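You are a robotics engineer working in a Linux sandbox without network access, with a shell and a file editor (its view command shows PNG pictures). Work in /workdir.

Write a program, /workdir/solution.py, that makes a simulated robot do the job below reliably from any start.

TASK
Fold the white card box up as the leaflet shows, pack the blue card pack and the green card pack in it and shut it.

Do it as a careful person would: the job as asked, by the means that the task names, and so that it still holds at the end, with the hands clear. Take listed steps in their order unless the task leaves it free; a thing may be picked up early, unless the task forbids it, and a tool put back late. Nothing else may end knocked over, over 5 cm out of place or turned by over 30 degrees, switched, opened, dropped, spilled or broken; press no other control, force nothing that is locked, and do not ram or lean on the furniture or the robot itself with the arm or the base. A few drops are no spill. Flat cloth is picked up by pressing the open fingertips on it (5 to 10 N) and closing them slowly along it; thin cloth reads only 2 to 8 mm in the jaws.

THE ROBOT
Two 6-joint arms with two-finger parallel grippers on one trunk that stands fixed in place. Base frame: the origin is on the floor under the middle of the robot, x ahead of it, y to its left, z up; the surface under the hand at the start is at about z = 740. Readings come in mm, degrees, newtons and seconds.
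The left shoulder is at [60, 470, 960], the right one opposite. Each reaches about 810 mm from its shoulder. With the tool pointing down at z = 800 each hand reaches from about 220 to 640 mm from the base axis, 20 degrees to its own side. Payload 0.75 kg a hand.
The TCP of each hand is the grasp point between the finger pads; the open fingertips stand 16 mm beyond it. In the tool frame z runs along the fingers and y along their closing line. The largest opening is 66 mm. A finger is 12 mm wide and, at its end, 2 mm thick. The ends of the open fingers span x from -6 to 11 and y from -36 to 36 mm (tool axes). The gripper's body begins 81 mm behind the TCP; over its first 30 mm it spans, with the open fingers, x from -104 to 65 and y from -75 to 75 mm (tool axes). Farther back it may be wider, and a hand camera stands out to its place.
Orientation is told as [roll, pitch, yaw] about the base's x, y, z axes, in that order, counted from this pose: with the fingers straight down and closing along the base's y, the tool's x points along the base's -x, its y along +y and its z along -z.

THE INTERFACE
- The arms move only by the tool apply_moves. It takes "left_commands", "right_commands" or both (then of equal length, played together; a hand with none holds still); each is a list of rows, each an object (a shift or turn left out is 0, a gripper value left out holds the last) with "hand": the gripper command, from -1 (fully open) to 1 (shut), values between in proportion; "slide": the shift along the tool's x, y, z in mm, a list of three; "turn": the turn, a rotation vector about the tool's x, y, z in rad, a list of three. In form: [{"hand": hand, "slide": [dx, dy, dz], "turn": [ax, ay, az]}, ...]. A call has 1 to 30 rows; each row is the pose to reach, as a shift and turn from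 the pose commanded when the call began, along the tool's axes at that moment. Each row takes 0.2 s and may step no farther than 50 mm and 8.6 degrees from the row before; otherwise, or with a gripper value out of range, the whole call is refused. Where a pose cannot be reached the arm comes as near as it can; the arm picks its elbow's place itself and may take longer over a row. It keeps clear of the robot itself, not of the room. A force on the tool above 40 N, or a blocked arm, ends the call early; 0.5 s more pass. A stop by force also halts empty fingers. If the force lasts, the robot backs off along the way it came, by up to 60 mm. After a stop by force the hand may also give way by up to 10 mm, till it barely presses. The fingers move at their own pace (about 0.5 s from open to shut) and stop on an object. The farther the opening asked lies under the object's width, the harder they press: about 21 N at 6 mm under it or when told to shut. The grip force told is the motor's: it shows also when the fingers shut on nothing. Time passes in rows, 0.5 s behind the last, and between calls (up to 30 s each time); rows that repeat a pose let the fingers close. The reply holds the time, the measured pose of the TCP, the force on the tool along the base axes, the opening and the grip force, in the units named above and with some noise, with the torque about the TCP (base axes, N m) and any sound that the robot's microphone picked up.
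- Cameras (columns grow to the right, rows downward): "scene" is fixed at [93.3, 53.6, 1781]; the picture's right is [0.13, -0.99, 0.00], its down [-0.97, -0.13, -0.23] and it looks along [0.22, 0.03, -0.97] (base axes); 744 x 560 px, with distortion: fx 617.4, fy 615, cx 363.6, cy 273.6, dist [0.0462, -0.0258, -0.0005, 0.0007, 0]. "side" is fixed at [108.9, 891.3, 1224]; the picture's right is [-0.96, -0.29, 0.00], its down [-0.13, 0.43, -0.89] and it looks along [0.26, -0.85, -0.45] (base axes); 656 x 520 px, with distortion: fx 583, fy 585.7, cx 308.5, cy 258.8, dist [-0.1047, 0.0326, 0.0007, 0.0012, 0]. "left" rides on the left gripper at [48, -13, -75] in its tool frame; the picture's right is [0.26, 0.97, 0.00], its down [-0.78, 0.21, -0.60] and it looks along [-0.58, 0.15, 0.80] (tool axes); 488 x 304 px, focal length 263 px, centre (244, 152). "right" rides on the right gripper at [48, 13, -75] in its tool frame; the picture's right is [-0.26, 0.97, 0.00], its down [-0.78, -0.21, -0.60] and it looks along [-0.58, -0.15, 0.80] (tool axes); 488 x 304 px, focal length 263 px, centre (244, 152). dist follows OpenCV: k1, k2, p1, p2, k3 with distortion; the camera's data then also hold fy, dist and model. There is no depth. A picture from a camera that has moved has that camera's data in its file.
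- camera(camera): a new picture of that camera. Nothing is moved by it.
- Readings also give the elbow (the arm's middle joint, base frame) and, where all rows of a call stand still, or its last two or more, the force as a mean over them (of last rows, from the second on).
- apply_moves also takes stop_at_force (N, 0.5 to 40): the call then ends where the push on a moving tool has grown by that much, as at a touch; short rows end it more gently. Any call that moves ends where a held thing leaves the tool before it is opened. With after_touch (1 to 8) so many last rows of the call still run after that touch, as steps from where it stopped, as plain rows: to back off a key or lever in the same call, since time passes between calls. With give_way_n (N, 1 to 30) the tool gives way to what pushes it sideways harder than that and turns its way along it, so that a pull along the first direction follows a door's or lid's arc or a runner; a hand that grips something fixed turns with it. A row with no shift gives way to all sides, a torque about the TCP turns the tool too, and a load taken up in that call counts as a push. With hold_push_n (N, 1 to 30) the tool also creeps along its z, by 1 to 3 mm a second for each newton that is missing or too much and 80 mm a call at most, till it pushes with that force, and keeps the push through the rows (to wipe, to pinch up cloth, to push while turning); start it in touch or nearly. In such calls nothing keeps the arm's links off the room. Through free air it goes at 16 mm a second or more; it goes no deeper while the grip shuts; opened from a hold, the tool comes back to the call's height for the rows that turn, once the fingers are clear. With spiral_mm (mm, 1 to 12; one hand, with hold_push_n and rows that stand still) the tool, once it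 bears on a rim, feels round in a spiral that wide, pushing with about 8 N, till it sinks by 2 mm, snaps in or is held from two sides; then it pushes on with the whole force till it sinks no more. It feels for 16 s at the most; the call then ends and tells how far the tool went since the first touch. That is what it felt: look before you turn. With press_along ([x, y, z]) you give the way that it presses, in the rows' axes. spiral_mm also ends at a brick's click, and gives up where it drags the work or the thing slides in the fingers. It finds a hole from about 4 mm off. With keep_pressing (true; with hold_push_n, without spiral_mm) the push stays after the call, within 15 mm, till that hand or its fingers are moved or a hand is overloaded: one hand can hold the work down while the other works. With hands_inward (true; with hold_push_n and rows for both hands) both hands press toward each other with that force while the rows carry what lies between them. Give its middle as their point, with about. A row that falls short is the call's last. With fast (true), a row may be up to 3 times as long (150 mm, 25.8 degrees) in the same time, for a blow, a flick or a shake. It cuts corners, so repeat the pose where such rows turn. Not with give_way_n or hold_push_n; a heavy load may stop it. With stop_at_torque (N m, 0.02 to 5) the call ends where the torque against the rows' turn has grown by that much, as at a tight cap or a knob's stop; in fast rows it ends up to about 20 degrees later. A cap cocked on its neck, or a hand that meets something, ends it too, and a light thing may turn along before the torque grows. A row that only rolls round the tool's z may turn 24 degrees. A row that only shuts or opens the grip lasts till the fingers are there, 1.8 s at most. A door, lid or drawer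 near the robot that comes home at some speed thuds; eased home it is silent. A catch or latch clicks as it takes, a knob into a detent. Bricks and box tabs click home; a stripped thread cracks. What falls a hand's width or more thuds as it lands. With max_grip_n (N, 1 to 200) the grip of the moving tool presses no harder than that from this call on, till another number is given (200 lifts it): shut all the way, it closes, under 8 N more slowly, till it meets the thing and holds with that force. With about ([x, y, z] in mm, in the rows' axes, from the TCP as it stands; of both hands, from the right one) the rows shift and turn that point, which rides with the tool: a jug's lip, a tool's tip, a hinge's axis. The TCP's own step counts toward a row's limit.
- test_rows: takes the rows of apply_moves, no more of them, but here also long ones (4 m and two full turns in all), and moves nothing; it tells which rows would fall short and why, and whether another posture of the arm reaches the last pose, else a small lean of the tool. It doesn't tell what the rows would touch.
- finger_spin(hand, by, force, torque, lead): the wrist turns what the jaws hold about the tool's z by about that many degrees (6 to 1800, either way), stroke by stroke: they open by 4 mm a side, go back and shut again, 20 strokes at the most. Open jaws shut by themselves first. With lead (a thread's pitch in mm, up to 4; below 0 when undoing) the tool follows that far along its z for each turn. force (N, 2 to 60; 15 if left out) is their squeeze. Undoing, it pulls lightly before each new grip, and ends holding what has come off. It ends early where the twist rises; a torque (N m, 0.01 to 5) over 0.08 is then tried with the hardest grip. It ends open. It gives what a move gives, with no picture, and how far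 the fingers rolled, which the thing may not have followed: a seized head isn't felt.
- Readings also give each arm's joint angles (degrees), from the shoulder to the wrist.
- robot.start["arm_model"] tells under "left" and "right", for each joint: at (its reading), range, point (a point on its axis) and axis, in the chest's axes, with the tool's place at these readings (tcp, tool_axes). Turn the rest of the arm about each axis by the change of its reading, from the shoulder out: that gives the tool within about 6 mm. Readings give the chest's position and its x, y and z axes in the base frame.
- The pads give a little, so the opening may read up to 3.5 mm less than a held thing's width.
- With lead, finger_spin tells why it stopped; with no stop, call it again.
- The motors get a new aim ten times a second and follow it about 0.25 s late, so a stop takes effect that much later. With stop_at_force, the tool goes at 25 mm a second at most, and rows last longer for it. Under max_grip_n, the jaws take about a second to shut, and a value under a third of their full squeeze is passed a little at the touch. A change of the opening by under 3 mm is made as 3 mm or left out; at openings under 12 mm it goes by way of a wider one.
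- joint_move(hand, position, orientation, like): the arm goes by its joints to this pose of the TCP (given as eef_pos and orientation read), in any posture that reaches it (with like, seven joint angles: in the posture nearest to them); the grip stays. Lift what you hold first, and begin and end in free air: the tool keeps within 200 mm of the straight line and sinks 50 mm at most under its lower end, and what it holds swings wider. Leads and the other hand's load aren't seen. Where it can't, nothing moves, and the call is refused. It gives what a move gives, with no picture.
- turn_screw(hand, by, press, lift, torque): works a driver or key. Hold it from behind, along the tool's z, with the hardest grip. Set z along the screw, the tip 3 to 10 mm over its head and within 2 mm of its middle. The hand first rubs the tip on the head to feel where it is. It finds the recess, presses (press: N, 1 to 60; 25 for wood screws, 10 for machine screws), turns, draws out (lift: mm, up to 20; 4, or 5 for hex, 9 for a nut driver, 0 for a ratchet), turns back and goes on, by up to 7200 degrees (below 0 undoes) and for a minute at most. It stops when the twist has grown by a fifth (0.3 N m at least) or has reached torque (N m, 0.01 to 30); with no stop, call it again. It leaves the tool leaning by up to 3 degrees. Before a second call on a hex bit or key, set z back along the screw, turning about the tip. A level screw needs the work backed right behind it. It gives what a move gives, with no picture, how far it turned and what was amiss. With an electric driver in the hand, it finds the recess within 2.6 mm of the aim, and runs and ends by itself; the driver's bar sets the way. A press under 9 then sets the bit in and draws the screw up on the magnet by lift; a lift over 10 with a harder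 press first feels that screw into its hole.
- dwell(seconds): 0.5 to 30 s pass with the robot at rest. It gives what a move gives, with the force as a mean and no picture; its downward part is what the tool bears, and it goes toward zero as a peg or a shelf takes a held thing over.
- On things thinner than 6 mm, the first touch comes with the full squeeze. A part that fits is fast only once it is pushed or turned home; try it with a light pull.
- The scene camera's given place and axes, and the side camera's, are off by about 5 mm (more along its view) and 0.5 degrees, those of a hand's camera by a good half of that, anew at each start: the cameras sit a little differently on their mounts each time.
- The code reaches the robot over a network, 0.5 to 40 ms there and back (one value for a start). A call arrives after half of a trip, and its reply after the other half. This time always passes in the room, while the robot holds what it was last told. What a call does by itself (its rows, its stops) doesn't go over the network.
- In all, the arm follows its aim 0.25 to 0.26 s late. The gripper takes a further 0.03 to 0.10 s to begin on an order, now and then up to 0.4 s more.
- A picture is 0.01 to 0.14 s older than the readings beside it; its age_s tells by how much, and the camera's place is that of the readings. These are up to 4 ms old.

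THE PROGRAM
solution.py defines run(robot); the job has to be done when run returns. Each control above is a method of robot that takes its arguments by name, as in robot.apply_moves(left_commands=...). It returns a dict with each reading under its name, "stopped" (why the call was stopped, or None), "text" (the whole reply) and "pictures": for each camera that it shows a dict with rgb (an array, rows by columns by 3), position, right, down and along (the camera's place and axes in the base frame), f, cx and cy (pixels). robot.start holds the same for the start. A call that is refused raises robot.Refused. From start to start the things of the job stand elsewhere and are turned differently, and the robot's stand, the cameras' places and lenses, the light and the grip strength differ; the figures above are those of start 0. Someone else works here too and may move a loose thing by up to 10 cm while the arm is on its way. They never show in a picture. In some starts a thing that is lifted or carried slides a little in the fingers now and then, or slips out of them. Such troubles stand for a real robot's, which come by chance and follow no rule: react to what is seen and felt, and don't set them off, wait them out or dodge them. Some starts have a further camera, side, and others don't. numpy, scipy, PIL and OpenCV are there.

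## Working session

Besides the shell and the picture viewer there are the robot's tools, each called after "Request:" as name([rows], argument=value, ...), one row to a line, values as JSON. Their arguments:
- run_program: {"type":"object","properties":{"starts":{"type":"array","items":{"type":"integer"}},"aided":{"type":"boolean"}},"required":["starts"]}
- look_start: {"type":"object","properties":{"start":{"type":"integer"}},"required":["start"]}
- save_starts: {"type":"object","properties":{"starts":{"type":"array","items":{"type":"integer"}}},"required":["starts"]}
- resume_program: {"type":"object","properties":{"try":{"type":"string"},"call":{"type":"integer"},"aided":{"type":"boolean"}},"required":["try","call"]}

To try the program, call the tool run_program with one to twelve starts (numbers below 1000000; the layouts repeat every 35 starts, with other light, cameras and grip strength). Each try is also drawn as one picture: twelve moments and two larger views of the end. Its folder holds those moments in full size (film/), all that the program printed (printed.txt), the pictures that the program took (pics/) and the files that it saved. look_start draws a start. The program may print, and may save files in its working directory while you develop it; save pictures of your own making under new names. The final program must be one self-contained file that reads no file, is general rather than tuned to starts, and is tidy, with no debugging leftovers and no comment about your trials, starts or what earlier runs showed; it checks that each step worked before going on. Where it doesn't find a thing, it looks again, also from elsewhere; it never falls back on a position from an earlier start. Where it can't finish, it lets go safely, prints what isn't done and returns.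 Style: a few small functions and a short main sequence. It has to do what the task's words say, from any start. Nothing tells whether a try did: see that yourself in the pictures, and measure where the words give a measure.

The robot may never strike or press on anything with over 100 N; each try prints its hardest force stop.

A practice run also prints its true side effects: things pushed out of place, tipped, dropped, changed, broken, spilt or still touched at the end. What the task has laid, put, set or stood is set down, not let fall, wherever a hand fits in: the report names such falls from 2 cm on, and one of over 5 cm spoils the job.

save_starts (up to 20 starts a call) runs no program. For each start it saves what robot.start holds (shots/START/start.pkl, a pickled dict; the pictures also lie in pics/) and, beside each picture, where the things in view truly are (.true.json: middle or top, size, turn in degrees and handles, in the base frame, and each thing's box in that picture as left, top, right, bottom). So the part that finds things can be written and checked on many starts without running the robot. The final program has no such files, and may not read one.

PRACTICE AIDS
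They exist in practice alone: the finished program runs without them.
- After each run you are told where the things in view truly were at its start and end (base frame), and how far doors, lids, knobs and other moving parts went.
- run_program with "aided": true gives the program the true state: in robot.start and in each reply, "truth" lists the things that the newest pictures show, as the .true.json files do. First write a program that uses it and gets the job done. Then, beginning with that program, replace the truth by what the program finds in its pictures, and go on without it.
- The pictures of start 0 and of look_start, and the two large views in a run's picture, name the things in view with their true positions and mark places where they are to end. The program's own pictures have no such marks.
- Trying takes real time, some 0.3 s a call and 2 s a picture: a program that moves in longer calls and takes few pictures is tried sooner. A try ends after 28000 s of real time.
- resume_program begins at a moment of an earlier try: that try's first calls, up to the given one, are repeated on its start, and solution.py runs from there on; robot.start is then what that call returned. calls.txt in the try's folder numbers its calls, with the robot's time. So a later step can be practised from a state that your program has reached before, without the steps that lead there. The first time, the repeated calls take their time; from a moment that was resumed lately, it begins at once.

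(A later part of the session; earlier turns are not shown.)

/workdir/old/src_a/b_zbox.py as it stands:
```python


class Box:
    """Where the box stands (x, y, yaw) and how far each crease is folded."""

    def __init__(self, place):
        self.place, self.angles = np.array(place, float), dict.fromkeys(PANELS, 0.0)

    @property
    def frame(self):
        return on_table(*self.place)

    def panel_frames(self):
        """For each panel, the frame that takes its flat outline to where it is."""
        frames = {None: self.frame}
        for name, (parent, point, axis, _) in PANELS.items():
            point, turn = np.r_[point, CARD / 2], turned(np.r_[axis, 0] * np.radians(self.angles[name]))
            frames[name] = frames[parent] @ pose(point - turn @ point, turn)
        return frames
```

```bash
cd /workdir && cat src/b_vision.py src/b_zbox.py
```

```text
# ---------------------------------------------------------------- the box
# Box frame: origin under the middle of the floor, y toward the lid, x toward the far side, z up.

CARD = 2.7
PACK = (85, 55, 17)


def mirrored(half):
    return half + [(-x, y) for x, y in reversed(half)]


def box_panels():
    """name: (parent, a point on the crease, the crease's axis, outline as it lies flat)"""
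    panels = {
        "floor": (None, (0, 0), (0, 0), mirrored([(86.4, -74.1), (86.4, 74.1)])),
        "front": ("floor", (0, -74.1), (-1, 0), mirrored([(87.7, -132.1), (87.7, -74.1)])),
        "rim": ("front", (0, -132.1), (-1, 0), mirrored([(83.4, -138.9), (83.4, -132.1)])),
        "inner": ("rim", (0, -138.9), (-1, 0), mirrored(
            [(29.5, -194.3), (33, -197.3), (62.5, -197.3), (66, -194.3), (81, -194.3), (83.4, -138.9)])),
        "back": ("floor", (0, 74.1), (1, 0), mirrored([(86.4, 74.1), (86.4, 132.1)])),
        "lid": ("back", (0, 132.1), (1, 0), mirrored([(82, 132.1), (82, 270.1)])),
        "flap": ("lid", (0, 270.1), (1, 0), mirrored([(76.5, 270.1), (65, 319.3)])),
    }
    wall = np.array([(86.4, -70.6), (144.4, -70.6), (144.4, 70.6), (86.4, 70.6)])
    ear = np.array([(89.5, 70.6), (142.3, 70.6), (142.3, 110), (131.5, 130), (89.5, 130)])
    wing = np.array([(82, 139), (91, 140.5), (100, 146), (110, 156.5), (121.5, 173.5), (131, 192.5),
                     (131, 243), (82, 262.5)])
    for name, side in (("far", 1), ("near", -1)):
        panels[name + " side"] = ("floor", (86.4 * side, 0), (0, -side), (wall * (side, 1))[::side])
        panels[name + " wing"] = ("lid", (82 * side, 0), (0, -side), (wing * (side, 1))[::side])
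        for word, end in (("back", 1), ("front", -1)):
            panels[f"{name} {word} ear"] = (name + " side", (0, 70.6 * end), (end, 0), (ear * (side, end))[::side * end])
    return panels


PANELS = box_panels()


def inside(outline, points):
    """Which of the 2-D points lie within the outline."""
    a = np.asarray(outline, float)
    b = np.roll(a, -1, axis=0)
    x, y = points[..., 0, None], points[..., 1, None]
    crossing = a[:, 0] + (y - a[:, 1]) * (b[:, 0] - a[:, 0]) / (b[:, 1] - a[:, 1] + 1e-9)
    return (((a[:, 1] > y) != (b[:, 1] > y)) & (x < crossing)).sum(-1) % 2 == 1


def on_blank(points):
    return np.any([inside(panel[3], points) for panel in PANELS.values()], axis=0)


def cut_edges(outline):
    """Points along a panel's cut edges, and the outward direction at each."""
    points, outward = [], []
    for a, b in zip(np.array(outline), np.roll(outline, -1, axis=0)):
        length = np.linalg.norm(b - a)
        along = (b - a) / length
        for distance in np.arange(4, length - 3, 4):
            points.append(a + distance * along)
            outward.append((along[1], -along[0]))
    points, outward = np.pad(points, ((0, 0), (0, 1))), np.pad(outward, ((0, 0), (0, 1)))
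    cut = ~on_blank(points + 0.5 * outward)
    return points[cut], outward[cut]


def flat_marks():
    """What shows of the flat blank: its rim, and the slits and slots as dark lines."""
    points, outward = map(np.concatenate, zip(*[cut_edges(panel[3]) for panel in PANELS.values()]))
    rim = ~on_blank(points + 5 * outward)
    lines = [(side * x, -67, 0, 0, 1, 0) for side in (1, -1) for x in range(32, 64, 3)]
    lines += [(side * x, end * y, 0, 1, 0, 0) for side in (1, -1) for x, end in ((88.6, -1), (88, 1))
              for y in range(77, 128, 3)]
    marks = np.r_[np.c_[points, outward][rim], lines]
    return marks[:, :3] + (0, 0, CARD), marks[:, 3:], np.arange(len(marks)) >= rim.sum()


def finger_marks():
    """Points on the open fingertips' outline as a hand camera sees it, and the outline's direction there."""
    lines = [((-3.3, 33, 0), (3.4, 33, 0), 1, np.linspace(0.15, 0.85, 5)),
             ((4.9, 34.2, 0), (10.3, 45.2, -26), 1, np.linspace(0.15, 1, 12)),
             ((-4.8, 33, 0), (-13.7, 35.3, -26), -1, np.linspace(0.15, 1, 12))]
    points = np.array([a + share * np.subtract(b, a) for a, b, _, shares in lines for share in shares])
    along = np.array([np.subtract(b, a) * sign / 10 for a, b, sign, shares in lines for _ in shares])
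    return np.r_[points, points * (1, -1, 1)], np.r_[along, along * (-1, 1, -1)]


# ---------------------------------------------------------------- pictures

class Camera:
    """What is learnt of a camera: how it sits on its mount, how it shows white card, where it sees other white."""

    def __init__(self, arm):
        self.arm, self.mount, self.white, self.backdrop = arm, np.zeros(6), None, False


class View:
    """A picture with the true place of its camera."""

    def __init__(self, picture, camera):
        self.camera, self.arm = camera, camera.arm
        self.rgb = cv2.GaussianBlur(np.asarray(picture["rgb"], np.float32), (0, 0), 0.8)
        brightest = self.rgb[self.rgb[..., 2] >= np.percentile(self.rgb[..., 2], 95)]
        self.white = np.median(brightest, axis=0) if camera.white is None else camera.white
        self.focal = np.array([picture["f"], picture.get("fy", picture["f"])])
        self.centre = np.array([picture["cx"], picture["cy"]]) - 0.5
        self.distortion = picture.get("dist", np.zeros(5))
        self.given = pose(picture["position"], np.transpose([picture[key] for key in ("right", "down", "along")]))
        if self.arm:
            self.joints, self.given = self.arm.joints, np.linalg.inv(self.arm.told) @ self.given
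        self.place()

    def place(self):
        self.carrier = self.arm.forward(self.joints + self.arm.zero)[0] if self.arm else np.eye(4)
        self.frame = self.carrier @ self.given @ pose(self.camera.mount[:3], turned(self.camera.mount[3:]))

    def project(self, points):
        local = (points - self.frame[:3, 3]) @ self.frame[:3, :3]
        x, y = np.moveaxis(np.clip(local[..., :2] / np.maximum(local[..., 2:], 1e-3), -3, 3), -1, 0)
        k1, k2, p1, p2, k3 = self.distortion
        r = np.minimum(x * x + y * y, 1.2)
        gain = 1 + r * (k1 + r * (k2 + r * k3))
        return self.centre + self.focal * np.stack([x * gain + 2 * p1 * x * y + p2 * (r + 2 * x * x),
                                                    y * gain + 2 * p2 * x * y + p1 * (r + 2 * y * y)], -1)

    def across(self, points, along):
        """Where points on an edge show, and the unit direction across that edge in the picture."""
        pixels = self.project(points)
        normals = (self.project(points + along) - pixels)[:, ::-1] * (1, -1)
        return pixels, normals / (np.linalg.norm(normals, axis=1, keepdims=True) + 1e-9)

    def from_above(self, image, xs, ys, z):
        """The image laid on a level grid: rows go with xs, columns with ys."""
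        grid = np.stack(np.meshgrid(xs, ys, [z], indexing="ij"), -1)[:, :, 0]
        return cv2.remap(image, self.project(grid).astype(np.float32), None, cv2.INTER_LINEAR)

    def robot_mask(self):
        red = self.rgb[..., 0]
        dark = np.uint8((red < 0.4 * np.percentile(red, 95)) & (red < 1.6 * self.rgb[..., 2] + 15))
        return cv2.dilate(cv2.morphologyEx(dark, cv2.MORPH_OPEN, np.ones((9, 9))), np.ones((7, 7)))

    def channels(self):
        """Red, green and blue, each 1 on white card."""
        return np.moveaxis((self.rgb + 4) / (self.white + 4), -1, 0)

    def card_or_table(self, dimmest=0.45):
        """+1 where the picture shows white card, -1 where it shows the wooden table, 0 elsewhere."""
        red, green, blue = self.channels()
        tint = np.log(red / blue)
        white = (np.abs(tint) < 0.28) & (blue > dimmest)
        return np.float32(white > self.camera.backdrop) - np.float32((red > 0.27) & (tint > 0.33) & (red > green))

    def coloured(self, colour):
        """1 where the picture shows the colour of this pack, glare or no glare."""
        red, green, blue = self.channels()
        own, other = (blue, green) if colour == "blue" else (green, blue)
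        return np.float32((own - red > 0.09) & (own - other > 0.45 * (own - red)))


def sample(image, pixels, outside=np.nan):
    return map_coordinates(image, [pixels[..., 1], pixels[..., 0]], np.float32, order=1, cval=outside)


def best_match(seen, xs, ys, shape, yaws):
    """Where on a level grid a shape fits best, as (x, y, yaw), and how well, 1 at the most."""
    middle, matches = len(shape) // 2, []
    for yaw in yaws:
        template = cv2.warpAffine(shape, cv2.getRotationMatrix2D((middle, middle), float(yaw), 1), shape.shape)
        _, score, _, (column, row) = cv2.minMaxLoc(cv2.matchTemplate(seen, template, cv2.TM_CCORR))
        matches.append((score / np.abs(shape).sum(), xs[row + middle], ys[column + middle], yaw))
    return np.array(max(matches)[1:]), max(matches)[0]


def find_blank(views):
    """The flat blank's place (x, y, yaw), by matching its shape on the table."""
    xs, ys, span = np.arange(-240, 1000, 4.0), np.arange(-640, 860, 4.0), np.arange(-360, 361, 4.0)
    seen = np.sum([view.from_above(view.card_or_table(), xs, ys, TABLE_Z + CARD) for view in views], axis=0)
    shape = np.float32(on_blank(np.stack(np.meshgrid(span, span, indexing="ij"), -1)))
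    shape = 2 * shape - cv2.dilate(shape, np.ones((11, 11))) - 0.8 * cv2.erode(shape, np.ones((11, 11)))
    place, match = best_match(np.clip(seen, -1, 1), xs, ys, shape, range(-180, 180, 2))
    return fit_blank(views, place) if match > 0.3 else None


def find_pack(views, colour, height=PACK[2]):
    """The place (x, y, yaw) of a pack whose top is at this height: first by its colour, then by its outline."""
    def footprint(step, margin=0):
        span = np.abs(np.arange(-60, 61, step))
        return np.float32(np.outer(span < PACK[0] / 2 + margin, span < PACK[1] / 2 + margin))

    def seen(images):
        return [view.from_above(image, xs, ys, TABLE_Z + height) for view, image in zip(views, images)]

    colours = [view.coloured(colour) for view in views]
    xs, ys = np.arange(120, 710, 4.0), np.arange(-600, 760, 4.0)
    (x, y, _), match = best_match(np.max(seen(colours), 0), xs, ys, 2 * footprint(4) - footprint(4, 8), range(0, 180, 15))
    if match < 0.12:
        return None
    xs, ys = x + np.arange(-90, 91, 1.0), y + np.arange(-90, 91, 1.0)
    outlined = [mask + np.minimum(view.card_or_table(), 0) for view, mask in zip(views, colours)]
    return best_match(np.sum(seen(outlined), 0), xs, ys, 2 * footprint(1) - footprint(1, 6), np.arange(0, 180, 1.5))[0]


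def match_blank(view, place, reach):
    """Pair marks of the flat blank with the edges near them: (box points, pixels, normals)."""
    points, outward, is_line = FLAT_MARKS
    frame = on_table(*place)
    world, outward = apply(frame, points), outward @ frame[:3, :3].T
    pixels, normals = view.across(world, np.cross(outward, (0, 0, 1)))
    shifts = np.arange(-reach, reach + 0.1, 0.25)
    wide = 1.5 + 2.5 * np.abs(np.sum((view.project(world + outward) - pixels) * normals, 1, keepdims=True))
    blue = view.rgb[..., 2] / np.percentile(view.rgb[..., 2], 95)

    def level(offset, image=blue):
        return sample(image, pixels[:, None] + normals[:, None] * (shifts + offset)[..., None])

    line = np.minimum(level(-wide), level(wide)) - (level(-wide / 3) + level(0 * wide) + level(wide / 3)) / 3
    score = np.where(is_line[:, None], line, level(-np.ones((1, 1))) - level(np.ones((1, 1))))
    score = np.nan_to_num(score) * (level(0 * wide, view.robot_mask()) == 0)
    found = score.max(1) > 0.12
    return points[found], (pixels + normals * shifts[score.argmax(1), None])[found], normals[found]


def match_fingers(view, reach):
    """Pair the open fingertips' outline with the edges near it: (tool points, pixels, normals)."""
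    points, along = finger_marks()
    pixels, normals = view.across(apply(view.carrier, points), along @ view.carrier[:3, :3].T)
    shifts = np.arange(-reach, reach, 0.1)
    spots = pixels[:, None] + normals[:, None] * shifts[:, None]
    red = np.sqrt(view.rgb[..., 0] + 10)
    score = np.nan_to_num(sample(red, spots + normals[:, None]) - sample(red, spots - normals[:, None]))
    score *= sample(red, spots - 3 * normals[:, None]) < 0.65 * red.max()
    found = score.max(1) > 1
    return points[found], (pixels + normals * shifts[score.argmax(1), None])[found], normals[found]


def misfit(view, frame, match):
    points, pixels, normals = match
    return np.sum((view.project(apply(frame, points)) - pixels) * normals, axis=1)


def fit_blank(views, place):
    """Refine the flat blank's place with the cameras taken as they are."""
    for reach in (10, 5, 3):
        matches = [match_blank(view, place, reach) for view in views]
        place = least_squares(
            lambda x: np.concatenate([misfit(v, on_table(*x), m) for v, m in zip(views, matches)] + [(x - place) / 50]),
            place, loss="cauchy", f_scale=reach / 4).x
    return place


def fit_rig(rig, views, place):
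    """Fit joint zeros, camera mounts and the blank's place to views of the flat blank.

    Gives that place and the share of the marks that agree in the worst hand view.
    """
    spread = np.array([[0.03, 0.02, 0.02, 0.05, 0.05, 0.05]] * 2 + [
        [3, 3, 3, 0.005, 0.005, 0.005] if camera.arm else [6, 6, 10, 0.01, 0.01, 0.01]
        for camera in rig.cameras.values()])

    def install(x):
        rig.left.zero, rig.right.zero, *mounts = x[3:].reshape(-1, 6) * spread
        for camera, mount in zip(rig.cameras.values(), mounts):
            camera.mount = mount
        for view in views:
            view.place()
        return place + x[:3]

    def errors(x):
        frame = on_table(*install(x))
        parts = [misfit(view, frame, match) for view, match in zip(views, blank)]
        parts += [misfit(view, view.carrier, match) for view, match in fingers]
        parts = np.concatenate(parts)
        return np.r_[np.sign(parts) * np.sqrt(np.log1p((parts * 6 / reach) ** 2)), x[:3] / 10, 2 * x[3:]]

    x = np.zeros(3 + spread.size)
    for reach in (45, 35, 25, 18, 12, 7, 4, 3):
        now = install(x)
        blank = [match_blank(view, now, reach if view.arm else min(reach, 10)) for view in views]
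        fingers = [(view, match_fingers(view, min(reach, 22))) for view in views if view.arm]
        x = least_squares(errors, x, max_nfev=8).x
    frame = on_table(*install(x))
    agree = [np.sum(np.abs(misfit(v, frame, m)) < 1.5) / (len(m[0]) + 10) for v, m in zip(views, blank) if v.arm]
    for arm in rig.arms:
        arm.goal = arm.pose
    return install(x), min(agree)


FLAT_MARKS = flat_marks()


# ---------------------------------------------------------------- following the box

def cut_lines(name):
    """A panel's cut edges, or the floor's slots, as pairs of end points."""
    if name == "floor":
        return np.array([[(side * 31, -67), (side * 64, -67)] for side in (1, -1)])
    corners = np.array(PANELS[name][3])
    lines = np.stack([corners, np.roll(corners, -1, axis=0)], 1)
    outward = (lines[:, 1] - lines[:, 0])[:, ::-1] * (1, -1)
    return lines[~on_blank(lines.mean(1) + outward / 200)]


SHAPES = {name: np.insert(np.r_[panel[3], cut_lines(name).reshape(-1, 2)], 2, CARD / 2, axis=1)
          for name, panel in PANELS.items()}
TRAY = {"front": 90.1, "rim": 93, "inner": 87, "far side": 90, "near side": 90,
        "far front ear": 90, "near front ear": 90}  # the angles that the locked front wall keeps


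class Box:
    """Where the box stands (x, y, yaw) and how far each panel is folded, in degrees."""

    def __init__(self, place):
        self.state = dict(zip(("x", "y", "yaw"), place)) | dict.fromkeys(PANELS, 0.0)

    @property
    def place(self):
        return np.array([self.state[key] for key in ("x", "y", "yaw")])

    @property
    def frame(self):
        return on_table(*self.place)

    def local(self, place):
        return apply(np.linalg.inv(self.frame), (*place[:2], TABLE_Z))[:2]

    def height_under(self, place):
        """How high the floor or the open lid is at this place; 0 beside them."""
        x, y = self.local(place)
        return (CARD + max(0, y - 74) * np.sin(np.radians(self.state["back"]))) * (abs(x) < 86 and -74 < y < 270)


def panel_shapes(state):
    """For each panel its corners, followed by the ends of its cut lines, in the base frame."""
    frames = {None: on_table(state["x"], state["y"], state["yaw"])}
    for name, (parent, point, axis, _) in PANELS.items():
        point, turn = np.array([*point, CARD / 2]), turned(np.multiply((*axis, 0), np.radians(state[name])))
        frames[name] = frames[parent] @ pose(point - turn @ point, turn)
    return {name: apply(frames[name], shape) for name, shape in SHAPES.items()}


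class Evidence:
    """What one picture says for white card and for its dark cut edges."""

    def __init__(self, view):
        self.view, self.card = view, view.card_or_table(dimmest=0.3)
        blue = view.rgb[..., 2] + 10
        line = cv2.morphologyEx(blue, cv2.MORPH_BLACKHAT, np.ones((5, 5))) / cv2.dilate(blue, np.ones((5, 5)))
        self.edge = self.card + 12 * (cv2.GaussianBlur(np.minimum(line, 0.3), (0, 0), 0.7) - 0.08)

    def drawing(self, shapes):
        """The box as this camera would see it, 1 for card and 2 for cut edges, and the window that it fills."""
        pixels = self.view.project(np.concatenate(list(shapes.values())))
        low = np.clip(pixels.min(0) - 12, 0, np.array(self.card.shape[::-1]) - 1).astype(int)
        window = np.s_[low[1]:max(int(pixels[:, 1].max()) + 12, 1), low[0]:max(int(pixels[:, 0].max()) + 12, 1)]
        pixels = dict(zip(shapes, np.split(np.int32(16 * (pixels - low)), np.cumsum([*map(len, shapes.values())]))))
        middles = {name: shape[:len(PANELS[name][3])].mean(0) for name, shape in shapes.items()}
        image = np.zeros(self.card[window].shape, np.uint8)
        for name in sorted(shapes, key=lambda name: (
                middles[name][2] > TABLE_Z + 22, -np.linalg.norm(middles[name] - self.view.frame[:3, 3]))):
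            corners = len(PANELS[name][3])
            cv2.fillPoly(image, [pixels[name][:corners]], 1, shift=4)
            cv2.polylines(image, list(pixels[name][corners:].reshape(-1, 2, 2)), False, 2, shift=4)
        return image, window

    def score(self, shapes):
        image, window = self.drawing(shapes)
        return self.card[window][image == 1].sum() + self.edge[window][image == 2].sum()


def backdrop(view, box):
    """Where the view shows neither the table nor the box."""
    image, window = Evidence(view).drawing(panel_shapes(box.state))
    surface = view.card_or_table()
    other = surface >= 0
    other[window] &= cv2.dilate(np.uint8((image > 0) & (surface[window] > 0)), np.ones((9, 9))) == 0
    return other


def relocated(picture, state):
    """The state, slid to where its outline matches the picture best."""
    image, window = picture.drawing(panel_shapes(state))
    shape = np.float32(image > 0)
    region = np.pad(picture.card, 110)[window[0].start:, window[1].start:][:len(image) + 220, :image.shape[1] + 220]
    shift = cv2.minMaxLoc(cv2.matchTemplate(region, 2 * shape - cv2.dilate(shape, np.ones((15, 15))), cv2.TM_CCORR))[3]
    pixels = picture.view.project(np.eye(3, k=-1) + (state["x"], state["y"], TABLE_Z))
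    x, y = np.linalg.solve((pixels[1:] - pixels[0]).T, np.subtract(shift, 110))
    return state | {"x": state["x"] + x, "y": state["y"] + y}


def fit_box(views, before, expected):
    """The state that explains the views best, for a box last seen as before and since folded toward expected."""
    evidence, hoped = [Evidence(view) for view in views], before | expected

    def merit(state):
        shapes, surprise = panel_shapes(state), sum(np.log1p(((state[name] - hoped[name]) / 6) ** 2) for name in PANELS)
        return sum(picture.score(shapes) for picture in evidence) - 4 * surprise

    guesses = []
    for state in [hoped] + [{key: (before[key] + hoped[key]) / 2 for key in before}] * (len(expected) > 1):
        state = max((relocated(evidence[0], state | {"yaw": state["yaw"] + turn}) for turn in range(-30, 31, 3)), key=merit)
        for name in [*expected] * 2:
            state = max([state] + [state | {name: angle} for angle in range(0, 125, 4)], key=merit)
        guesses.append(state)
    state = max(guesses, key=merit)
    rigid = TRAY if before["front"] == TRAY["front"] else ()
    steps = {"x": 1, "y": 1, "yaw": 0.4} | {name: 2 for name in PANELS if hoped[name] and name not in rigid}
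    best = merit(state)
    for size in (2, 2, 1, 1, 0.5, 0.25):
        for key, step in [*steps.items(), *((key, -step) for key, step in steps.items())]:
            while (score := merit(trial := state | {key: state[key] + size * step})) > best:
                state, best = trial, score
    area = sum(np.count_nonzero(picture.drawing(panel_shapes(state))[0]) for picture in evidence)
    note('   fit %.2f' % (best / area))
    return state if best > 0.4 * area else None
```

```bash
cd /workdir && cat src/c_setup.py src/d_fold.py
```

```text
# ---------------------------------------------------------------- moving about

def shifted(goal, x=0.0, y=0.0, z=0.0):
    return pose((x, y, z)) @ goal


def lowered(goal, z, opening=OPEN):
    """The goal at that height at which the fingertips' lowest corner is z above the table."""
    return shifted(goal, z=TABLE_Z + z + 4.9 * abs(goal[2, 0]) + opening / 2 * abs(goal[2, 1]) - goal[2, 3])


def raised(goal, height):
    return shifted(goal, z=max(0, TABLE_Z + height - goal[2, 3]))


def facing(arm):
    """The heading from this arm's side toward the other."""
    return -90 if arm.name == "left" else 90


def lift_off(rig, *arms, height=85):
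    rig.move({arm: [arm.goal, raised(arm.goal, height)] for arm in arms}, 120, pushes={arm: (0, 0, 0) for arm in arms})


def travel(rig, goals, height=85, widths=None):
    """Go to the goals over the top of the box."""
    for arm in goals:
        arm.trim = np.zeros(6)
    rig.move({arm: [raised(arm.goal, height), raised(goal, height), goal] for arm, goal in goals.items()}, widths=widths)


def park(rig, *arms):
    goals = {rig.left: tool(380, 520, 930, -60), rig.right: tool(380, -470, 930, 60)}
    arms = arms or rig.arms
    for arm in arms:
        arm.trim = np.zeros(6)
    rig.move({arm: [arm.goal, raised(arm.goal, 90), goals[arm]] for arm in arms}, 180, pushes={arm: (0, 0, 0) for arm in arms})


# ---------------------------------------------------------------- looking

def overview(rig):
    """What the fixed cameras see with the hands out of the way."""
    if not rig.views:
        park(rig)
        rig.anchor()
        rig.views = [rig.look(name) for name in ("scene", "side") if name in rig.cameras]
    return rig.views


def hand_views(rig, postures, middle=0.0):
    """What each hand's camera sees from these postures, mirrored for the two hands about y = middle."""
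    views = []
    for arm, side in ((rig.left, -1), (rig.right, 1)):
        for x, y, z, heading, tilt, spin in postures:
            goal = tool(x, middle - side * y, TABLE_Z + z, side * heading, tilt, side * spin)
            rig.move({arm: goal}, 200, widths={arm: OPEN}, rest=3)
            views.append(rig.look(arm.name))
        park(rig, arm)
    return views


def search(rig, thing, find):
    """Find a thing with the fixed cameras or, failing that, with the hands' cameras from all along the table."""
    found = find(overview(rig))
    if found is None:
        close = hand_views(rig, [(330, 430, 220, 10, -10, 0), (330, 140, 260, 30, -10, 0)])
        found = find(overview(rig) + close)
    if found is None:
        raise Failed(f"{thing} is not to be seen")
    return found


def observe(rig, box, expected=None):
    box.state = search(rig, "the box", lambda views: fit_box(views, box.state, expected or {}))
    compare(rig, box)


def find_box(rig):
    """Find the flat blank, look at it from many postures, and fit the arms and cameras to what is seen."""
    postures = [(340, 150, 110, 60, 20, 20), (360, 100, 90, 80, 5, -60), (340, 130, 130, 85, -15, 0),
                (350, 110, 80, 70, 25, 80), (330, 190, 70, 90, 35, 0), (340, 60, 120, 60, 10, 130)]
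    for _ in range(3):
        place = search(rig, "the flat box", find_blank)
        views = hand_views(rig, postures, place[1] / 2) + overview(rig)
        if np.abs(search(rig, "the flat box", find_blank) - place).max() > 3:
            continue
        place, agreement = fit_rig(rig, views, place)
        note("calibrated", place, agreement, np.degrees(rig.left.zero), np.degrees(rig.right.zero))
        if agreement > 0.5:
            box = Box(place)
            for camera in rig.cameras.values():
                camera.white = np.median([view.white for view in views if view.camera is camera], axis=0)
            for view in overview(rig):
                view.camera.backdrop = backdrop(view, box)
            return box
    raise Failed("the cameras do not agree on where the flat box lies")


# ---------------------------------------------------------------- folding

HOME = (358, -10, 0)
SIDES = {1: "far", -1: "near"}


def aim(arm, frame, x, y, tilt):
    """A fingertip pose on the card, tilted toward the arm's side by at least this much and enough to reach."""
    while arm.stretch(frame @ tool(x, y, 0, facing(arm), tilt)) > REACH and tilt < 42:
        tilt += 2
    return lowered(frame @ tool(x, y, 0, facing(arm), tilt), CARD)


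def press_down(rig, goals, force, opening=OPEN):
    """Set the fingertips on the card and bear down on it."""
    travel(rig, {arm: shifted(goal, z=12) for arm, goal in goals.items()}, widths={arm: opening for arm in goals})
    rig.move({arm: [goal, goal] for arm, goal in goals.items()}, 30,
             pushes={arm: [(0, 0, -2), (0, 0, -force)] for arm in goals})


def hold(rig, box, arm, x, y, tilt=30, opening=OPEN):
    press_down(rig, {arm: aim(arm, box.frame, x, y, tilt)}, 18, opening)


def slide_box(rig, box, place):
    """Slide the box to a place on the table, with both hands bearing on it."""
    ends = {rig.left: 105, rig.right: -150}
    for _ in range(3):
        if (np.abs(box.place - place) < (7, 18, 4)).all():
            return
        spots = {arm: min((-25, 0, 25), key=lambda x: abs(apply(box.frame, (x, y, 0))[0] - 360)) for arm, y in ends.items()}
        press_down(rig, {arm: aim(arm, box.frame, spots[arm], y, 5) for arm, y in ends.items()}, 14)
        carries = [on_table(*stop) @ np.linalg.inv(box.frame) for stop in np.linspace(box.place, place, 6)]
        ways = {arm: (carries[-1] @ arm.goal - arm.goal)[:2, 3] for arm in rig.arms}
        rig.move({arm: [carry @ arm.goal for carry in carries] for arm in rig.arms}, 50, rest=2,
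                 pushes={arm: (*(6.5 * way / (np.linalg.norm(way) + 2)), -14) for arm, way in ways.items()})
        observe(rig, box)


class Crease:
    """A crease that lies on the table, with the hand that works on the panel beyond it."""

    def __init__(self, box, arm, x, y, outward, width, heading, tilt):
        self.arm, self.width = arm, width
        self.frame = box.frame @ pose((x, y, CARD / 2), rotation("z", outward))
        self.posture = pose(rotation=rotation("y", 7)) @ tool(0, 0, 0, heading - outward, tilt)

    def hand(self, radius, angle):
        """The pose that puts the lowest corner of the outer fingertip on this place round the crease."""
        goal = self.frame @ pose(rotation("y", -angle) @ (radius, 0, 0)) @ self.posture
        return shifted(goal @ pose((0, -np.sign(self.posture[0, 1]) * OPEN / 2, 0)), z=4.9 * abs(goal[2, 0]))

    def force(self, angle, inward, onward):
        """A push toward the crease and onward round it."""
        return self.frame[:3, :3] @ rotation("y", -angle) @ (-inward, 0, onward)


def pry_up(rig, crease, holder, thrust=14, top=52):
    """Raise a flat panel: thrust a fingertip against its edge, and carry the edge up by friction."""
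    arm, weight = crease.arm, holder.push
    beside, against = [lowered(crease.hand(crease.width + gap, 0), -2) for gap in (7, 0)]
    travel(rig, {arm: shifted(beside, z=14)}, widths={arm: OPEN})
    rig.settle(arm, within=3)
    rig.move({arm: [beside, against]}, 25, pushes={arm: [(0, 0, -4), crease.force(0, 6, -4)]})
    show(rig, 'beside', arm, holder, frame=crease.frame)
    for angles in ([0], [7, 14, 21], np.linspace(30, top, 3)):
        forces = np.array([crease.force(a, thrust * (1 - a / 250), np.interp(a, (0, 7, 21, 60), (-3, 1.5, 4, 3))) for a in angles])
        rig.move({arm: [shifted(crease.hand(crease.width, a), z=-1.5) for a in angles]}, 15, rest=2,
                 pushes={arm: forces, holder: weight - forces * (0.8, 0.8, 0)})
        show(rig, 'pry %d' % angles[-1], arm, frame=crease.frame)
    rig.wait(4)
    rig.move({arm: [arm.goal, shifted(arm.goal, z=25)]}, 60, pushes={arm: (0, 0, 0), holder: weight})
    show(rig, 'pried')


def fold_over(rig, crease, holder, top):
    """Push a raised panel over to this angle, and keep it there while the crease sets."""
    arm, weight, radius = crease.arm, holder.push, crease.width - 14
    travel(rig, {arm: crease.hand(crease.width + 4, 7)}, widths={arm: OPEN})
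    for angles in ([35, 55, 75], np.linspace(95, top, 4)):
        forces = np.array([crease.force(a, 0, a / 27) for a in angles])
        rig.move({arm: [crease.hand(radius - 8 * (a < 90), a) for a in angles]}, 30, rest=2,
                 pushes={arm: forces, holder: weight - forces * (0.8, 0.8, 0)})
    rig.wait(10)
    show(rig, 'held', arm, frame=crease.frame)
    rig.move({arm: [crease.hand(radius, a) for a in np.linspace(top, 70, 4)]}, 50, pushes={arm: (0, 0, 0), holder: weight})
    lift_off(rig, arm)


def raise_side(rig, box, side):
    left, right = rig.arms

    def crease(y):
        return Crease(box, right, 86.4 * side, y, 90 - 90 * side, 58, 90, 28)

    slide_box(rig, box, (318, -10, 0) if side > 0 else (352, -10, 25))
    if box.state[SIDES[side] + " side"] < 15:
        hold(rig, box, left, -30 * side, -30, opening=40)
        pry_up(rig, crease(-60), left)
        lift_off(rig, left)
    hold(rig, box, left, -30 * side, 55, opening=40)
    fold_over(rig, crease(-45), left, 141)


def fold_ear(rig, box, side, end, start=0):
    """Sweep an ear round with a fingertip low down, where it does not bend the side wall."""
    arm = rig.left if end > 0 else rig.right
    flip = np.array([side, end, 1])

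    def hand(angle, opening):
        spot = flip * ((86.4, 70.6, 13) + rotation("z", angle) @ (2 + 4 * np.sin(np.radians(angle)), 46, 0))
        lean = rotation("y", -side * np.interp(angle, (85, 145), (0, 24)))
        return box.frame @ pose(spot, lean) @ tool(0, 0, 0, facing(arm), 26, finger=side * end * opening / 2)

    def sweep(*angles, effort=1 / 28):
        openings = np.interp(angles, (0, 30, 85, 110), (50, 30, 30, 0))
        pushes = [box.frame[:3, :3] @ (flip * (rotation("z", angle) @ (-effort * angle, 0, 0))) for angle in angles]
        rig.move({arm: list(map(hand, angles, openings))}, 45, widths={arm: openings}, pushes={arm: pushes})

    travel(rig, {arm: hand(start - 35, 50)}, widths={arm: 50})
    sweep(*[angle for angle in (0, 30, 60, 85) if angle >= start])
    sweep(110, 135, 163 if side > 0 else 155)
    show(rig, 'ear', arm, frame=box.frame)
    sweep(130, 110, effort=1 / 70)
    rig.wait(7)
    rig.move({arm: hand(70, 0)}, pushes={arm: (0, 0, 0)})
    lift_off(rig, arm)


def fold_ears(rig, box, end):
    slide_box(rig, box, HOME)
    if end > 0:
        hold(rig, box, rig.right, 0, -55, 38)
    else:
        hold(rig, box, rig.left, 0, 50, 38, 0)
    for side, name in SIDES.items():
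        if box.state[f"{name} {'back' if end > 0 else 'front'} ear"] < 75:
            fold_ear(rig, box, side, end)


def hold_rim(rig, box):
    press_down(rig, {rig.right: box.frame @ tool(0, -56, 61, 90, 55)}, 22)


def square_ears(rig, box):
    """Fold the back ears in again, so that they leave room for the back wall."""
    hold_rim(rig, box)
    for side in (1, -1):
        fold_ear(rig, box, side, 1, 60)


def take_side(rig, box, arm, side=1):
    """Pinch a side wall, which sets it upright. Gives the hand's pose in the box's frame."""
    grip = tool(86.4 * side, -facing(arm) / 9, 32, facing(arm), 25)
    travel(rig, {arm: box.frame @ grip}, widths={arm: 60})
    rig.move({}, widths={arm: 0}, rest=3)
    show(rig, 'side taken', arm, frame=box.frame)
    return grip


def let_go(rig, arm):
    rig.move({arm: [arm.goal] * 2}, widths={arm: [arm.opening, 56]}, pushes={arm: (0, 0, 0)}, rest=3, max_grip_n=200)


def get_under(rig, box, arm, x, edge):
    """Lift the box by its far side and set it down with this edge on the arm's fingers. The other hand holds on."""
    holder = rig.left if arm is rig.right else rig.right
    grip = take_side(rig, box, holder)
    before, under = [box.frame @ tool(x, edge + np.sign(edge) * gap, 9, facing(arm), 52) for gap in (20, -14)]
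    travel(rig, {arm: before}, widths={arm: 24})
    rig.move({holder: box.frame @ pose((-110, 0, 0), rotation("y", -14)) @ shifted(grip, x=110)}, 40, rest=2)
    show(rig, 'lifted', holder, frame=box.frame)
    rig.move({arm: under}, 50)
    rig.move({holder: [box.frame @ grip] * 2}, 40, pushes={holder: [(0, 0, 0), (0, 0, -16)]}, rest=2)
    show(rig, 'under', arm, holder, frame=box.frame)


def raise_front(rig, box):
    """Push the front wall upright by its far end, and on, so that the crease along its top gives before the next one."""
    left, right = rig.arms

    def hand(front, rim):
        spot = rotation("x", -front) @ ((0, -58, 0) + rotation("x", -rim) @ (0, -42, -4))
        return box.frame @ tool(*spot + (55, -74.1, CARD / 2), 90, 58)

    if box.state["front"] < 10:
        slide_box(rig, box, HOME)
    take_side(rig, box, left, -1)
    let_go(rig, left)
    get_under(rig, box, right, 55, -196)
    for way, push in (([(15, 0), (35, 0)], 1), ([(55, 5), (75, 10)], 3), ([(88, 15)], 5), ([(90, 35)], 5), ([(90, 55)], 4)):
        rig.move({right: [hand(*stop) for stop in way]}, 40, pushes={right: (0, push, 0), left: (0, -push, -16)}, rest=2)
        show(rig, 'front', right, frame=box.frame)
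    rig.wait(6)
    rig.move({right: [hand(90, 0), hand(50, 0)]}, pushes={right: (0, 0, 0), left: (0, 0, 0)})
    let_go(rig, left)


def hold_sides_up(rig, box):
    """Lay the left fingers across the back ears and draw them together: the sides stand upright and the box is held."""
    left = rig.left
    over, resting, drawn = [box.frame @ tool(0, 27, z, -90, 62) for z in (66, 50, 44)]
    travel(rig, {left: over}, widths={left: OPEN})
    rig.settle(left)
    rig.move({left: resting}, 20, pushes={left: (0, 0, -7)}, rest=2)
    show(rig, 'resting', left, frame=box.frame)
    rig.move({left: drawn}, 4, widths={left: 46}, rest=2)
    show(rig, 'drawn', left, frame=box.frame)
    rig.move({left: shifted(drawn, z=4)}, widths={left: 52}, rest=2)
    rig.move({}, pushes={left: (0, 0, -14)}, rest=2)
    show(rig, 'pressed', left, frame=box.frame)


def on_inner_wall(box, front, bend, radius, lean, opening):
    """The pose with the leading fingertip on the inner wall, for these angles of the front wall and the roll."""
    spot = rotation("x", -bend / 2) @ (0, -6.8, 0) + rotation("x", -bend) @ (0, -radius, 0)
    spot = rotation("x", -front) @ (spot - (0, 58, 0)) + (50, -74.1, CARD / 2)
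    return box.frame @ pose(spot, rotation("x", lean)) @ tool(0, 0, 0, 0, finger=opening / 2)


def roll_front(rig, box):
    left, right = rig.arms

    def astride(opening):
        return box.frame @ pose((50, -75.5 + opening / 2, 11), rotation("x", -5)) @ tool(0, 0, 0, 0)

    hold_sides_up(rig, box)
    travel(rig, {right: on_inner_wall(box, 30, 20, 48, 35, 62)}, 140, {right: 62})
    for way in ([(50, 30, 48, 32, 62), (70, 40, 48, 26, 62), (84, 55, 48, 18, 62), (85, 75, 48, 14, 62), (85, 90, 48, 10, 62)],
                [(86, 110, 47, 6, 62), (87, 130, 46, 2, 56), (88, 150, 45, -2, 42)]):
        rig.move({right: [on_inner_wall(box, *stop) for stop in way]}, 30, widths={right: [stop[-1] for stop in way]}, rest=2)
        show(rig, 'roll', right, left, frame=box.frame)
    for push in (4, 8, 12):
        if right.pose[2, 3] > TABLE_Z + 14:
            rig.move({right: astride(29)}, 15, widths={right: 29}, pushes={right: (0, 0, -push)}, rest=3)
            show(rig, 'down', right, frame=box.frame)
    rig.wait(8)
    rig.move({right: astride(9.5)}, 6, widths={right: 0}, pushes={right: (0, 0, 0)}, rest=3)
    show(rig, 'pinch', right, frame=box.frame)
    press_tabs(rig, box)


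def press_tabs(rig, box):
    """While the right hand keeps the double wall shut, press on its top until the tabs click into their slots."""
    left, right = rig.arms
    rig.move({}, pushes={right: (0, 0, -6)}, max_grip_n=10)
    rig.move({left: [left.goal, shifted(left.goal, z=55)]}, pushes={left: (0, 0, 0)})
    over, on = [box.frame @ tool(-56, -80, z, -74, 56, 45) for z in (82, 65)]
    travel(rig, {left: over}, 100, {left: 0})
    for force in (12, 20, 26):
        if rig.clicks < 2:
            rig.move({left: on}, 25, pushes={left: (0, 0, -force)}, rest=12)
            show(rig, 'press %d' % force, left, right, frame=box.frame)
    park(rig, left)
    let_go(rig, right)
    hold_rim(rig, box)
    rig.wait(6)
    show(rig, 'seated', right, frame=box.frame)
```

```bash
cd /workdir && cat src/e_lid.py src/f_pack.py src/g_main.py; cat dev/x9.py dev/build.sh dev/log.sh
```

```text
# ---------------------------------------------------------------- the lid

def carry_tray(rig, box, place):
    """Take the tray by a side wall and slide it to a place."""
    for _ in range(3):
        if (np.abs(box.place - place) < (7, 18, 4)).all():
            return
        grip = take_side(rig, box, rig.right)
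        rig.move({rig.right: [on_table(*stop) @ grip for stop in np.linspace(box.place, place, 4)]}, 70, rest=2)
        rig.settle(rig.right, within=3)
        let_go(rig, rig.right)
        observe(rig, box)


def on_lid(box, arm, tilt, back, lid, radius, flap=None):
    """Fingertips on the outside of the lid, or else of its flap, for these angles of the creases."""
    spot = np.array([0, radius, -5])
    if flap is not None:
        spot = (0, 138, 0) + rotation("x", flap) @ (0, radius, -3)
    spot = rotation("x", back) @ ((0, 58, 0) + rotation("x", lid) @ spot)
    return box.frame @ tool(*(spot + (20, 74.1, CARD / 2)), facing(arm), tilt)


def raise_back(rig, box, edge):
    """Push the back wall upright, with the left fingers under the lid, which ends at edge."""
    left = rig.left
    for way in ((12, 30), (50, 70), (87,)):
        rig.move({left: [on_lid(box, left, 58, back, 10, edge - 150 - back / 12) for back in way]}, 70, rest=2)
        show(rig, 'over', left, frame=box.frame)


def fold_back(rig, box):
    left, right = rig.arms
    carry_tray(rig, box, HOME)
    get_under(rig, box, left, 20, 319)
    raise_back(rig, box, 319)
    rig.move({left: [box.frame @ tool(20, y, z, -90, 55) for y, z in ((220, 170), (350, 110))]}, 200)
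    let_go(rig, right)


def lay_lid_open(rig, box):
    """Lay the lid back on the table, where its wings can be folded."""
    left, right = rig.arms
    take_side(rig, box, right)
    way = [box.frame @ tool(*rotation("x", back) @ (-30, 120, 6) + (0, 74, 0), -90, 15) for back in (60, 45, 25, 0)]
    travel(rig, {left: box.frame @ tool(-30, 170, 260, -90, 55)}, 260, {left: 24})
    rig.move({left: way}, 80)
    rig.move({}, pushes={left: (0, 0, -8)})
    rig.wait(12)
    show(rig, 'laid', left, frame=box.frame)
    let_go(rig, right)


def fold_wing(rig, box, side):
    left, right = rig.arms
    carry_tray(rig, box, (338, -190, 0) if side > 0 else (360, -190, -7))
    crease = Crease(box, left, 82 * side, 230, 90 - 90 * side, 49, -90, 30)
    if box.state[SIDES[side] + " wing"] < 15:
        hold(rig, box, right, -35 * side, 200, 26, 30)
        pry_up(rig, crease, right)
        lift_off(rig, right)
    hold(rig, box, right, -35 * side, 158, 16, 30)
    fold_over(rig, crease, right, 147)
    lift_off(rig, right)


def fold_flap(rig, box):
    left, right = rig.arms
    get_under(rig, box, left, 20, 319)
    let_go(rig, right)
    hold(rig, box, right, 0, 205, 24, 40)
    show(rig, 'held', left, frame=box.frame)
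    for way in ((30, 45), (60, 85), (115,)):
        rig.move({left: [on_lid(box, left, 58, 0, 0, 35, flap) for flap in way]}, 30, pushes={left: (0, -5, 0)})
        show(rig, 'flap', left, frame=box.frame)
    rig.wait(8)
    rig.move({left: on_lid(box, left, 55, 0, 0, 45, 35)}, pushes={left: (0, 0, 0)})


def astride_hinge(box, lid, tilt, opening):
    """The left hand with its upper finger on the lid and its lower one behind the back wall."""
    spot = rotation("x", 90 + lid) @ (0, 48, -CARD / 2) + (0, 74.1, 58 + CARD / 2)
    return box.frame @ tool(*spot, -90, tilt, 90, -opening / 2)


def shut_lid(rig, box):
    left, right = rig.arms
    carry_tray(rig, box, HOME)
    get_under(rig, box, left, 20, 271)
    let_go(rig, right)
    before, against = [box.frame @ tool(0, y, 28, 90, 56) for y in (-100, -79)]
    travel(rig, {right: before}, widths={right: OPEN})
    rig.move({right: against}, 40)
    raise_back(rig, box, 271)
    rig.move({left: astride_hinge(box, -3, 58, 20)}, 40, widths={left: 20})
    show(rig, 'spun', left, frame=box.frame)
    for way in ([(5, 56), (25, 50)], [(45, 45), (62, 41)]):
        rig.move({left: [astride_hinge(box, *stop, 59) for stop in way]}, 25, widths={left: 59}, pushes={left: (0, -3, -2), right: (0, 3, 0)}, rest=2)
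        show(rig, 'lid', left, right, frame=box.frame)
    rig.wait(6)
    show(rig, 'lid over', left, frame=box.frame)
    tuck_flap(rig, box)


def tuck_flap(rig, box):
    left, right = rig.arms
    round_flap = [box.frame @ tool(10, -120, z, 90, 52) for z in (45, 135)]
    rig.move({right: round_flap + [on_lid(box, right, 50, 90, 60, 28, 20)]}, 80, widths={right: 40}, pushes={right: (0, 0, 0), left: (0, 0, -2)})
    show(rig, 'right up', right, left, frame=box.frame)
    for lid, flap, radius, push in ((62, 70, 30, 0), (62, 90, 28, 2), (63, 110, 26, 4), (70, 107, 22, 4), (78, 102, 18, 4)):
        rig.move({right: on_lid(box, right, 52, 90, lid, radius, flap), left: astride_hinge(box, lid, 41, 59)}, 20,
                 pushes={right: (0, push, 0), left: (0, -push, -5)}, rest=2)
        show(rig, 'tuck', right, left, frame=box.frame)
    rig.move({right: [shifted(right.goal, y=-20, z=4), shifted(right.goal, y=-20, z=45)]}, 50, pushes={right: (0, 0, 0), left: (0, 0, -5)})
    show(rig, 'released', right, frame=box.frame)
    rig.move({right: [on_lid(box, right, 45, 90, lid, 120) for lid in (64, 80, 91)]}, 30, rest=2)
    show(rig, 'down', right, frame=box.frame)
    rig.move({}, pushes={right: (0, 0, -2), left: (0, 0, 0)}, rest=4)
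    show(rig, 'press', right, frame=box.frame)
    rig.move({left: left.goal @ pose((0, 6, -40))})
    rig.wait(10)
    show(rig, 'pressed', right, frame=box.frame)


# ---------------------------------------------------------------- the packs

SLOTS = {"blue": (31, 8), "green": (-31, 8)}  # where the packs go, in the box's frame
BUSY = [(150, 520, -275, 335), (345, 420, -355, 460), (-100, 235, -900, 900)]  # the box, low hands, the robot


def locate_pack(rig, colour):
    """The pack's place, and the arm that is nearer to it."""
    place = search(rig, f"the {colour} pack", lambda views: find_pack(views, colour))
    compare_pack(rig, colour, place)
    return place, rig.left if place[1] > 0 else rig.right


def lies_well(arm, x, y, margin):
    """Whether a pack here is out of the way of the folding and within easy reach."""
    return arm.stretch(tool(x, y, TABLE_Z, 0)) + margin < 600 and not any(
        x0 - margin < x < x1 + margin and y0 - margin < y < y1 + margin for x0, x1, y0, y1 in BUSY)


def free_spot(rig, arm, place):
    """The bare piece of table nearest to the pack where it would lie well, if there is one."""
    view, xs, ys = overview(rig)[0], np.arange(200, 640, 5.0), np.arange(-640, 700, 5.0)
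    distance = np.hypot(xs[:, None] - place[0], ys - place[1])
    bare = np.float32((view.from_above(view.card_or_table(), xs, ys, TABLE_Z) < 0) | (distance < 65))
    spots = [(distance[i, j], xs[i], ys[j]) for i, j in np.argwhere(cv2.blur(bare, (21, 21), borderType=0) > 0.97)
             if distance[i, j] < 350 and lies_well(arm, xs[i], ys[j], 65)]
    return min(spots)[1:] if spots else None


def slide_pack_aside(rig, box, colour):
    """If the pack lies badly, draw it over the table with the fingertips to where it lies well."""
    for _ in range(3):
        place, arm = locate_pack(rig, colour)
        if box.height_under(place) or lies_well(arm, *place[:2], 50) or not (spot := free_spot(rig, arm, place)):
            return
        note('aside', colour, place, spot)
        start = shifted(aim(arm, on_table(0, 0, 0), max(place[0], 228), place[1], 0), z=PACK[2] - CARD)
        press_down(rig, {arm: start}, 7, 20)
        rig.move({arm: shifted(start, *(spot - place[:2]))}, 60, rest=2)
        observe(rig, box)


def take_pack(rig, box, colour):
    """Look at the pack from close by, then grip it by its long sides. Gives the arm that holds it."""
    place, arm = locate_pack(rig, colour)
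    base = box.height_under(place)

    def hand(back, height):
        middle = np.degrees(np.arctan2(*(place[:2] - arm.points[1][:2])[::-1]))
        return tool(*place[:2], TABLE_Z + height, middle + (place[2] - middle + 90) % 180 - 90) @ pose((back, 0, 0))

    travel(rig, {arm: hand(20, 75 + base)}, 120, {arm: OPEN})
    rig.move({arm: arm.goal}, rest=2)
    closer = find_pack([rig.look(arm.name)], colour, base + PACK[2])
    compare_pack(rig, colour, closer, 'close')
    if closer is None or np.linalg.norm((closer - place)[:2]) > 20:
        raise Failed(f"the {colour} pack is no longer where it was")
    place = closer
    rig.move({arm: [hand(0, 70 + base), hand(0, 28 + base)]})
    rig.settle(arm, within=1.5)
    rig.move({arm: hand(0, 4 + base)}, 40, rest=2)
    rig.move({}, widths={arm: 0}, rest=4, max_grip_n=12)
    show(rig, 'gripped', arm)
    check_grip(arm)
    return arm


def check_grip(arm):
    if not PACK[1] - 4 < arm.width < PACK[1] + 2:
        raise Failed("the pack is not in the fingers")


def stow_pack(rig, box, colour):
    carry_tray(rig, box, HOME)
    slide_pack_aside(rig, box, colour)
    arm = take_pack(rig, box, colour)
    slot = box.frame @ tool(*SLOTS[colour], CARD + 4, facing(arm))
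    travel(rig, {arm: shifted(slot, z=70)}, 120 if arm.goal[1, 3] > slot[1, 3] else 85)
    check_grip(arm)
    rig.move({arm: shifted(slot, z=14)}, 60)
    rig.move({arm: slot}, 25, pushes={arm: (0, 0, -3)}, rest=2)
    show(rig, 'set', arm)
    check_grip(arm)
    rig.move({}, widths={arm: 61}, pushes={arm: (0, 0, 0)}, rest=2, max_grip_n=200)
    lift_off(rig, arm, height=120)
    observe(rig, box)
    x, y = box.local(locate_pack(rig, colour)[0])
    if abs(x) > 54 or not -18 < y < 30:
        raise Failed(f"the {colour} pack does not lie in the box")


# ---------------------------------------------------------------- the job

# What is done, how, and for the panels concerned the (least, likely, most) angle that it leaves.
STEPS = [
    ("raise the far side", partial(raise_side, side=1), {"far side": (70, 82, 100)}),
    ("raise the near side", partial(raise_side, side=-1), {"near side": (70, 82, 100)}),
    ("fold the back ears in", partial(fold_ears, end=1), {"far back ear": (70, 88, 125), "near back ear": (70, 88, 125)}),
    ("fold the front ears in", partial(fold_ears, end=-1), {"far front ear": (70, 88, 125), "near front ear": (70, 88, 125)}),
    ("raise the front", raise_front, {"front": (30, 51, 95), "rim": (-10, 23, 95)}),
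    ("roll the front in and lock its tabs", roll_front, {name: (angle - 12, angle, angle + 12) for name, angle in TRAY.items()}),
    ("square the back ears", square_ears, {"far back ear": (80, 92, 125), "near back ear": (80, 92, 125)}),
    ("raise the back", fold_back, {"back": (25, 45, 95)}),
    ("lay the lid open", lay_lid_open, {"back": (-8, 5, 16)}),
    ("fold the far wing in", partial(fold_wing, side=1), {"far wing": (78, 90, 115)}),
    ("fold the near wing in", partial(fold_wing, side=-1), {"near wing": (78, 90, 115)}),
    ("fold the flap in", fold_flap, {"flap": (45, 68, 100), "back": (-8, 8, 20)}),
    ("pack the blue pack", partial(stow_pack, colour="blue"), {}),
    ("pack the green pack", partial(stow_pack, colour="green"), {}),
    ("shut the lid", shut_lid, {"back": (82, 90, 98), "lid": (84, 92, 100), "flap": (0, 87, 180)}),
]


def release(rig):
    """Set down a pack that is still in a hand, then open both hands and stop pressing."""
    for arm in rig.arms:
        if arm.opening == 0 and arm.width > 40:
            rig.move({arm: lowered(arm.goal, 6)}, 40, rest=2)
    rig.move({}, widths={arm: max(arm.width + 6, 30) if arm.width < 60 else OPEN for arm in rig.arms},
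             pushes={arm: (0, 0, 0) for arm in rig.arms}, rest=3, max_grip_n=200)
    lift_off(rig, *rig.arms, height=120)


def do_step(rig, box, action, angles):
    """Do one step and look whether it has worked; try again if it has not."""
    for _ in range(4):
        try:
            if not box.state["flap"]:
                for colour in SLOTS:
                    slide_pack_aside(rig, box, colour)
            action(rig, box)
            trouble = None
        except Failed as reason:
            trouble = reason
            release(rig)
        observe(rig, box, {name: likely for name, (_, likely, _) in angles.items()})
        wrong = [name for name, (least, _, most) in angles.items() if not least <= box.state[name] <= most]
        if not wrong and not (trouble and not angles):
            if "inner" in angles:
                box.state |= TRAY
            return
        note('RETRY', trouble, wrong)
    raise Failed(trouble or "not folded far enough: " + ", ".join(wrong))


def run(robot):
    rig, left_to_do = Rig(robot), list(STEPS)
    try:
        box = find_box(rig)
        while left_to_do:
            do_step(rig, box, *left_to_do[0][1:])
            left_to_do.pop(0)
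        print("The box is folded, packed and shut.")
    except (Failed, robot.Refused) as reason:
        print(f"Stopped ({reason}). Not done: " + "; ".join(step[0] for step in left_to_do))
        with suppress(Failed, robot.Refused):
            release(rig)
            park(rig)
def run(robot):
    rig, st = begin(robot); box = None
    try:
        if st is None:
            box = find_box(rig); st = dict(state=box.state, next=0)
            if 'box' in TRUTH: rig.offset = box.place - true_place(rig); rig.offset[2] = 0; note('offset', rig.offset)
            checkpoint(rig, 'calibrated', **st)
        box = Box((0, 0, 0)); box.state = st['state']
        if st['next']: observe(rig, box)
        for i in range(st['next'], min(len(STEPS), st['next'] + COUNT)):
            do_step(rig, box, *STEPS[i][1:])
            checkpoint(rig, STEPS[i][0], state=box.state, next=i + 1)
        rig.robot.dwell(seconds=10); show(rig, 'end')
    except Failed as e:
        note('FAILED', e); show(rig, 'failed', *rig.arms, cams=['side', 'scene'])
#!/bin/bash
# dev/build.sh experiment.py [number of steps] [run to resume] [call]
cd /workdir; (cat src/[a-y]_*.py dev/hooks.py $1; echo "COUNT = ${2:-99}; RESUME = '$3', '$4'") > solution.py; python3 -m py_compile solution.py
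#!/bin/bash
# log of a run, naming each angle only where it changed
cd /workdir; python3 - "$@" <<'Q'
import sys,glob,re
runs=sorted(glob.glob('runs/*')); last=runs[-1][5:8]
pat=sys.argv[1] if len(sys.argv)>1 else ''
keep=sys.argv[2] if len(sys.argv)>2 else 'observe|FAIL|fail|!!|calib|offset|end|RETRY|pack|aside'
lo,hi=map(int,sys.argv[3:5]) if len(sys.argv)>4 else (0,9999)
for r in [r for r in runs if (r[5:8]==last and r.endswith('start'+pat if pat else '')) or (pat and r.endswith('/'+pat))]:
    print('=====',r); seen={}; n=0; fits=[]; cps=[]
    def f(m):
        k,v=m[1],int(m[2]); o=seen.get(k,0)
        if abs(v-o)<2: return ''
        seen[k]=v; return m[0]
    def g(m):
        v=[int(x) for x in re.findall(r'-?\d+',m[0])]; o=seen.get('box',[0]*5)
        if max(abs(a-b) for a,b in zip(v,o))<2: return ''
        seen['box']=v; return m[0]
    for l in open(r+'/log.txt'):
        if m:=re.match(r'\d+',l): n=int(m[0])
        if l.startswith('   fit'): fits.append(float(l.split()[1])); continue
        if l.startswith('CHECK'): cps.append(l.split()[-3]); continue
        if re.search(keep,l) and lo<=n<=hi: print(re.sub(r' +',' ',re.sub(r'box\[[^\]]*\] \S+ t\d+',g,re.sub(r' (\w+)=(-?\d+)',f,l.rstrip()))).replace('observe ',''))
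    print('checkpoints',*cps,'least fit',min(fits,default=0))
Q
```

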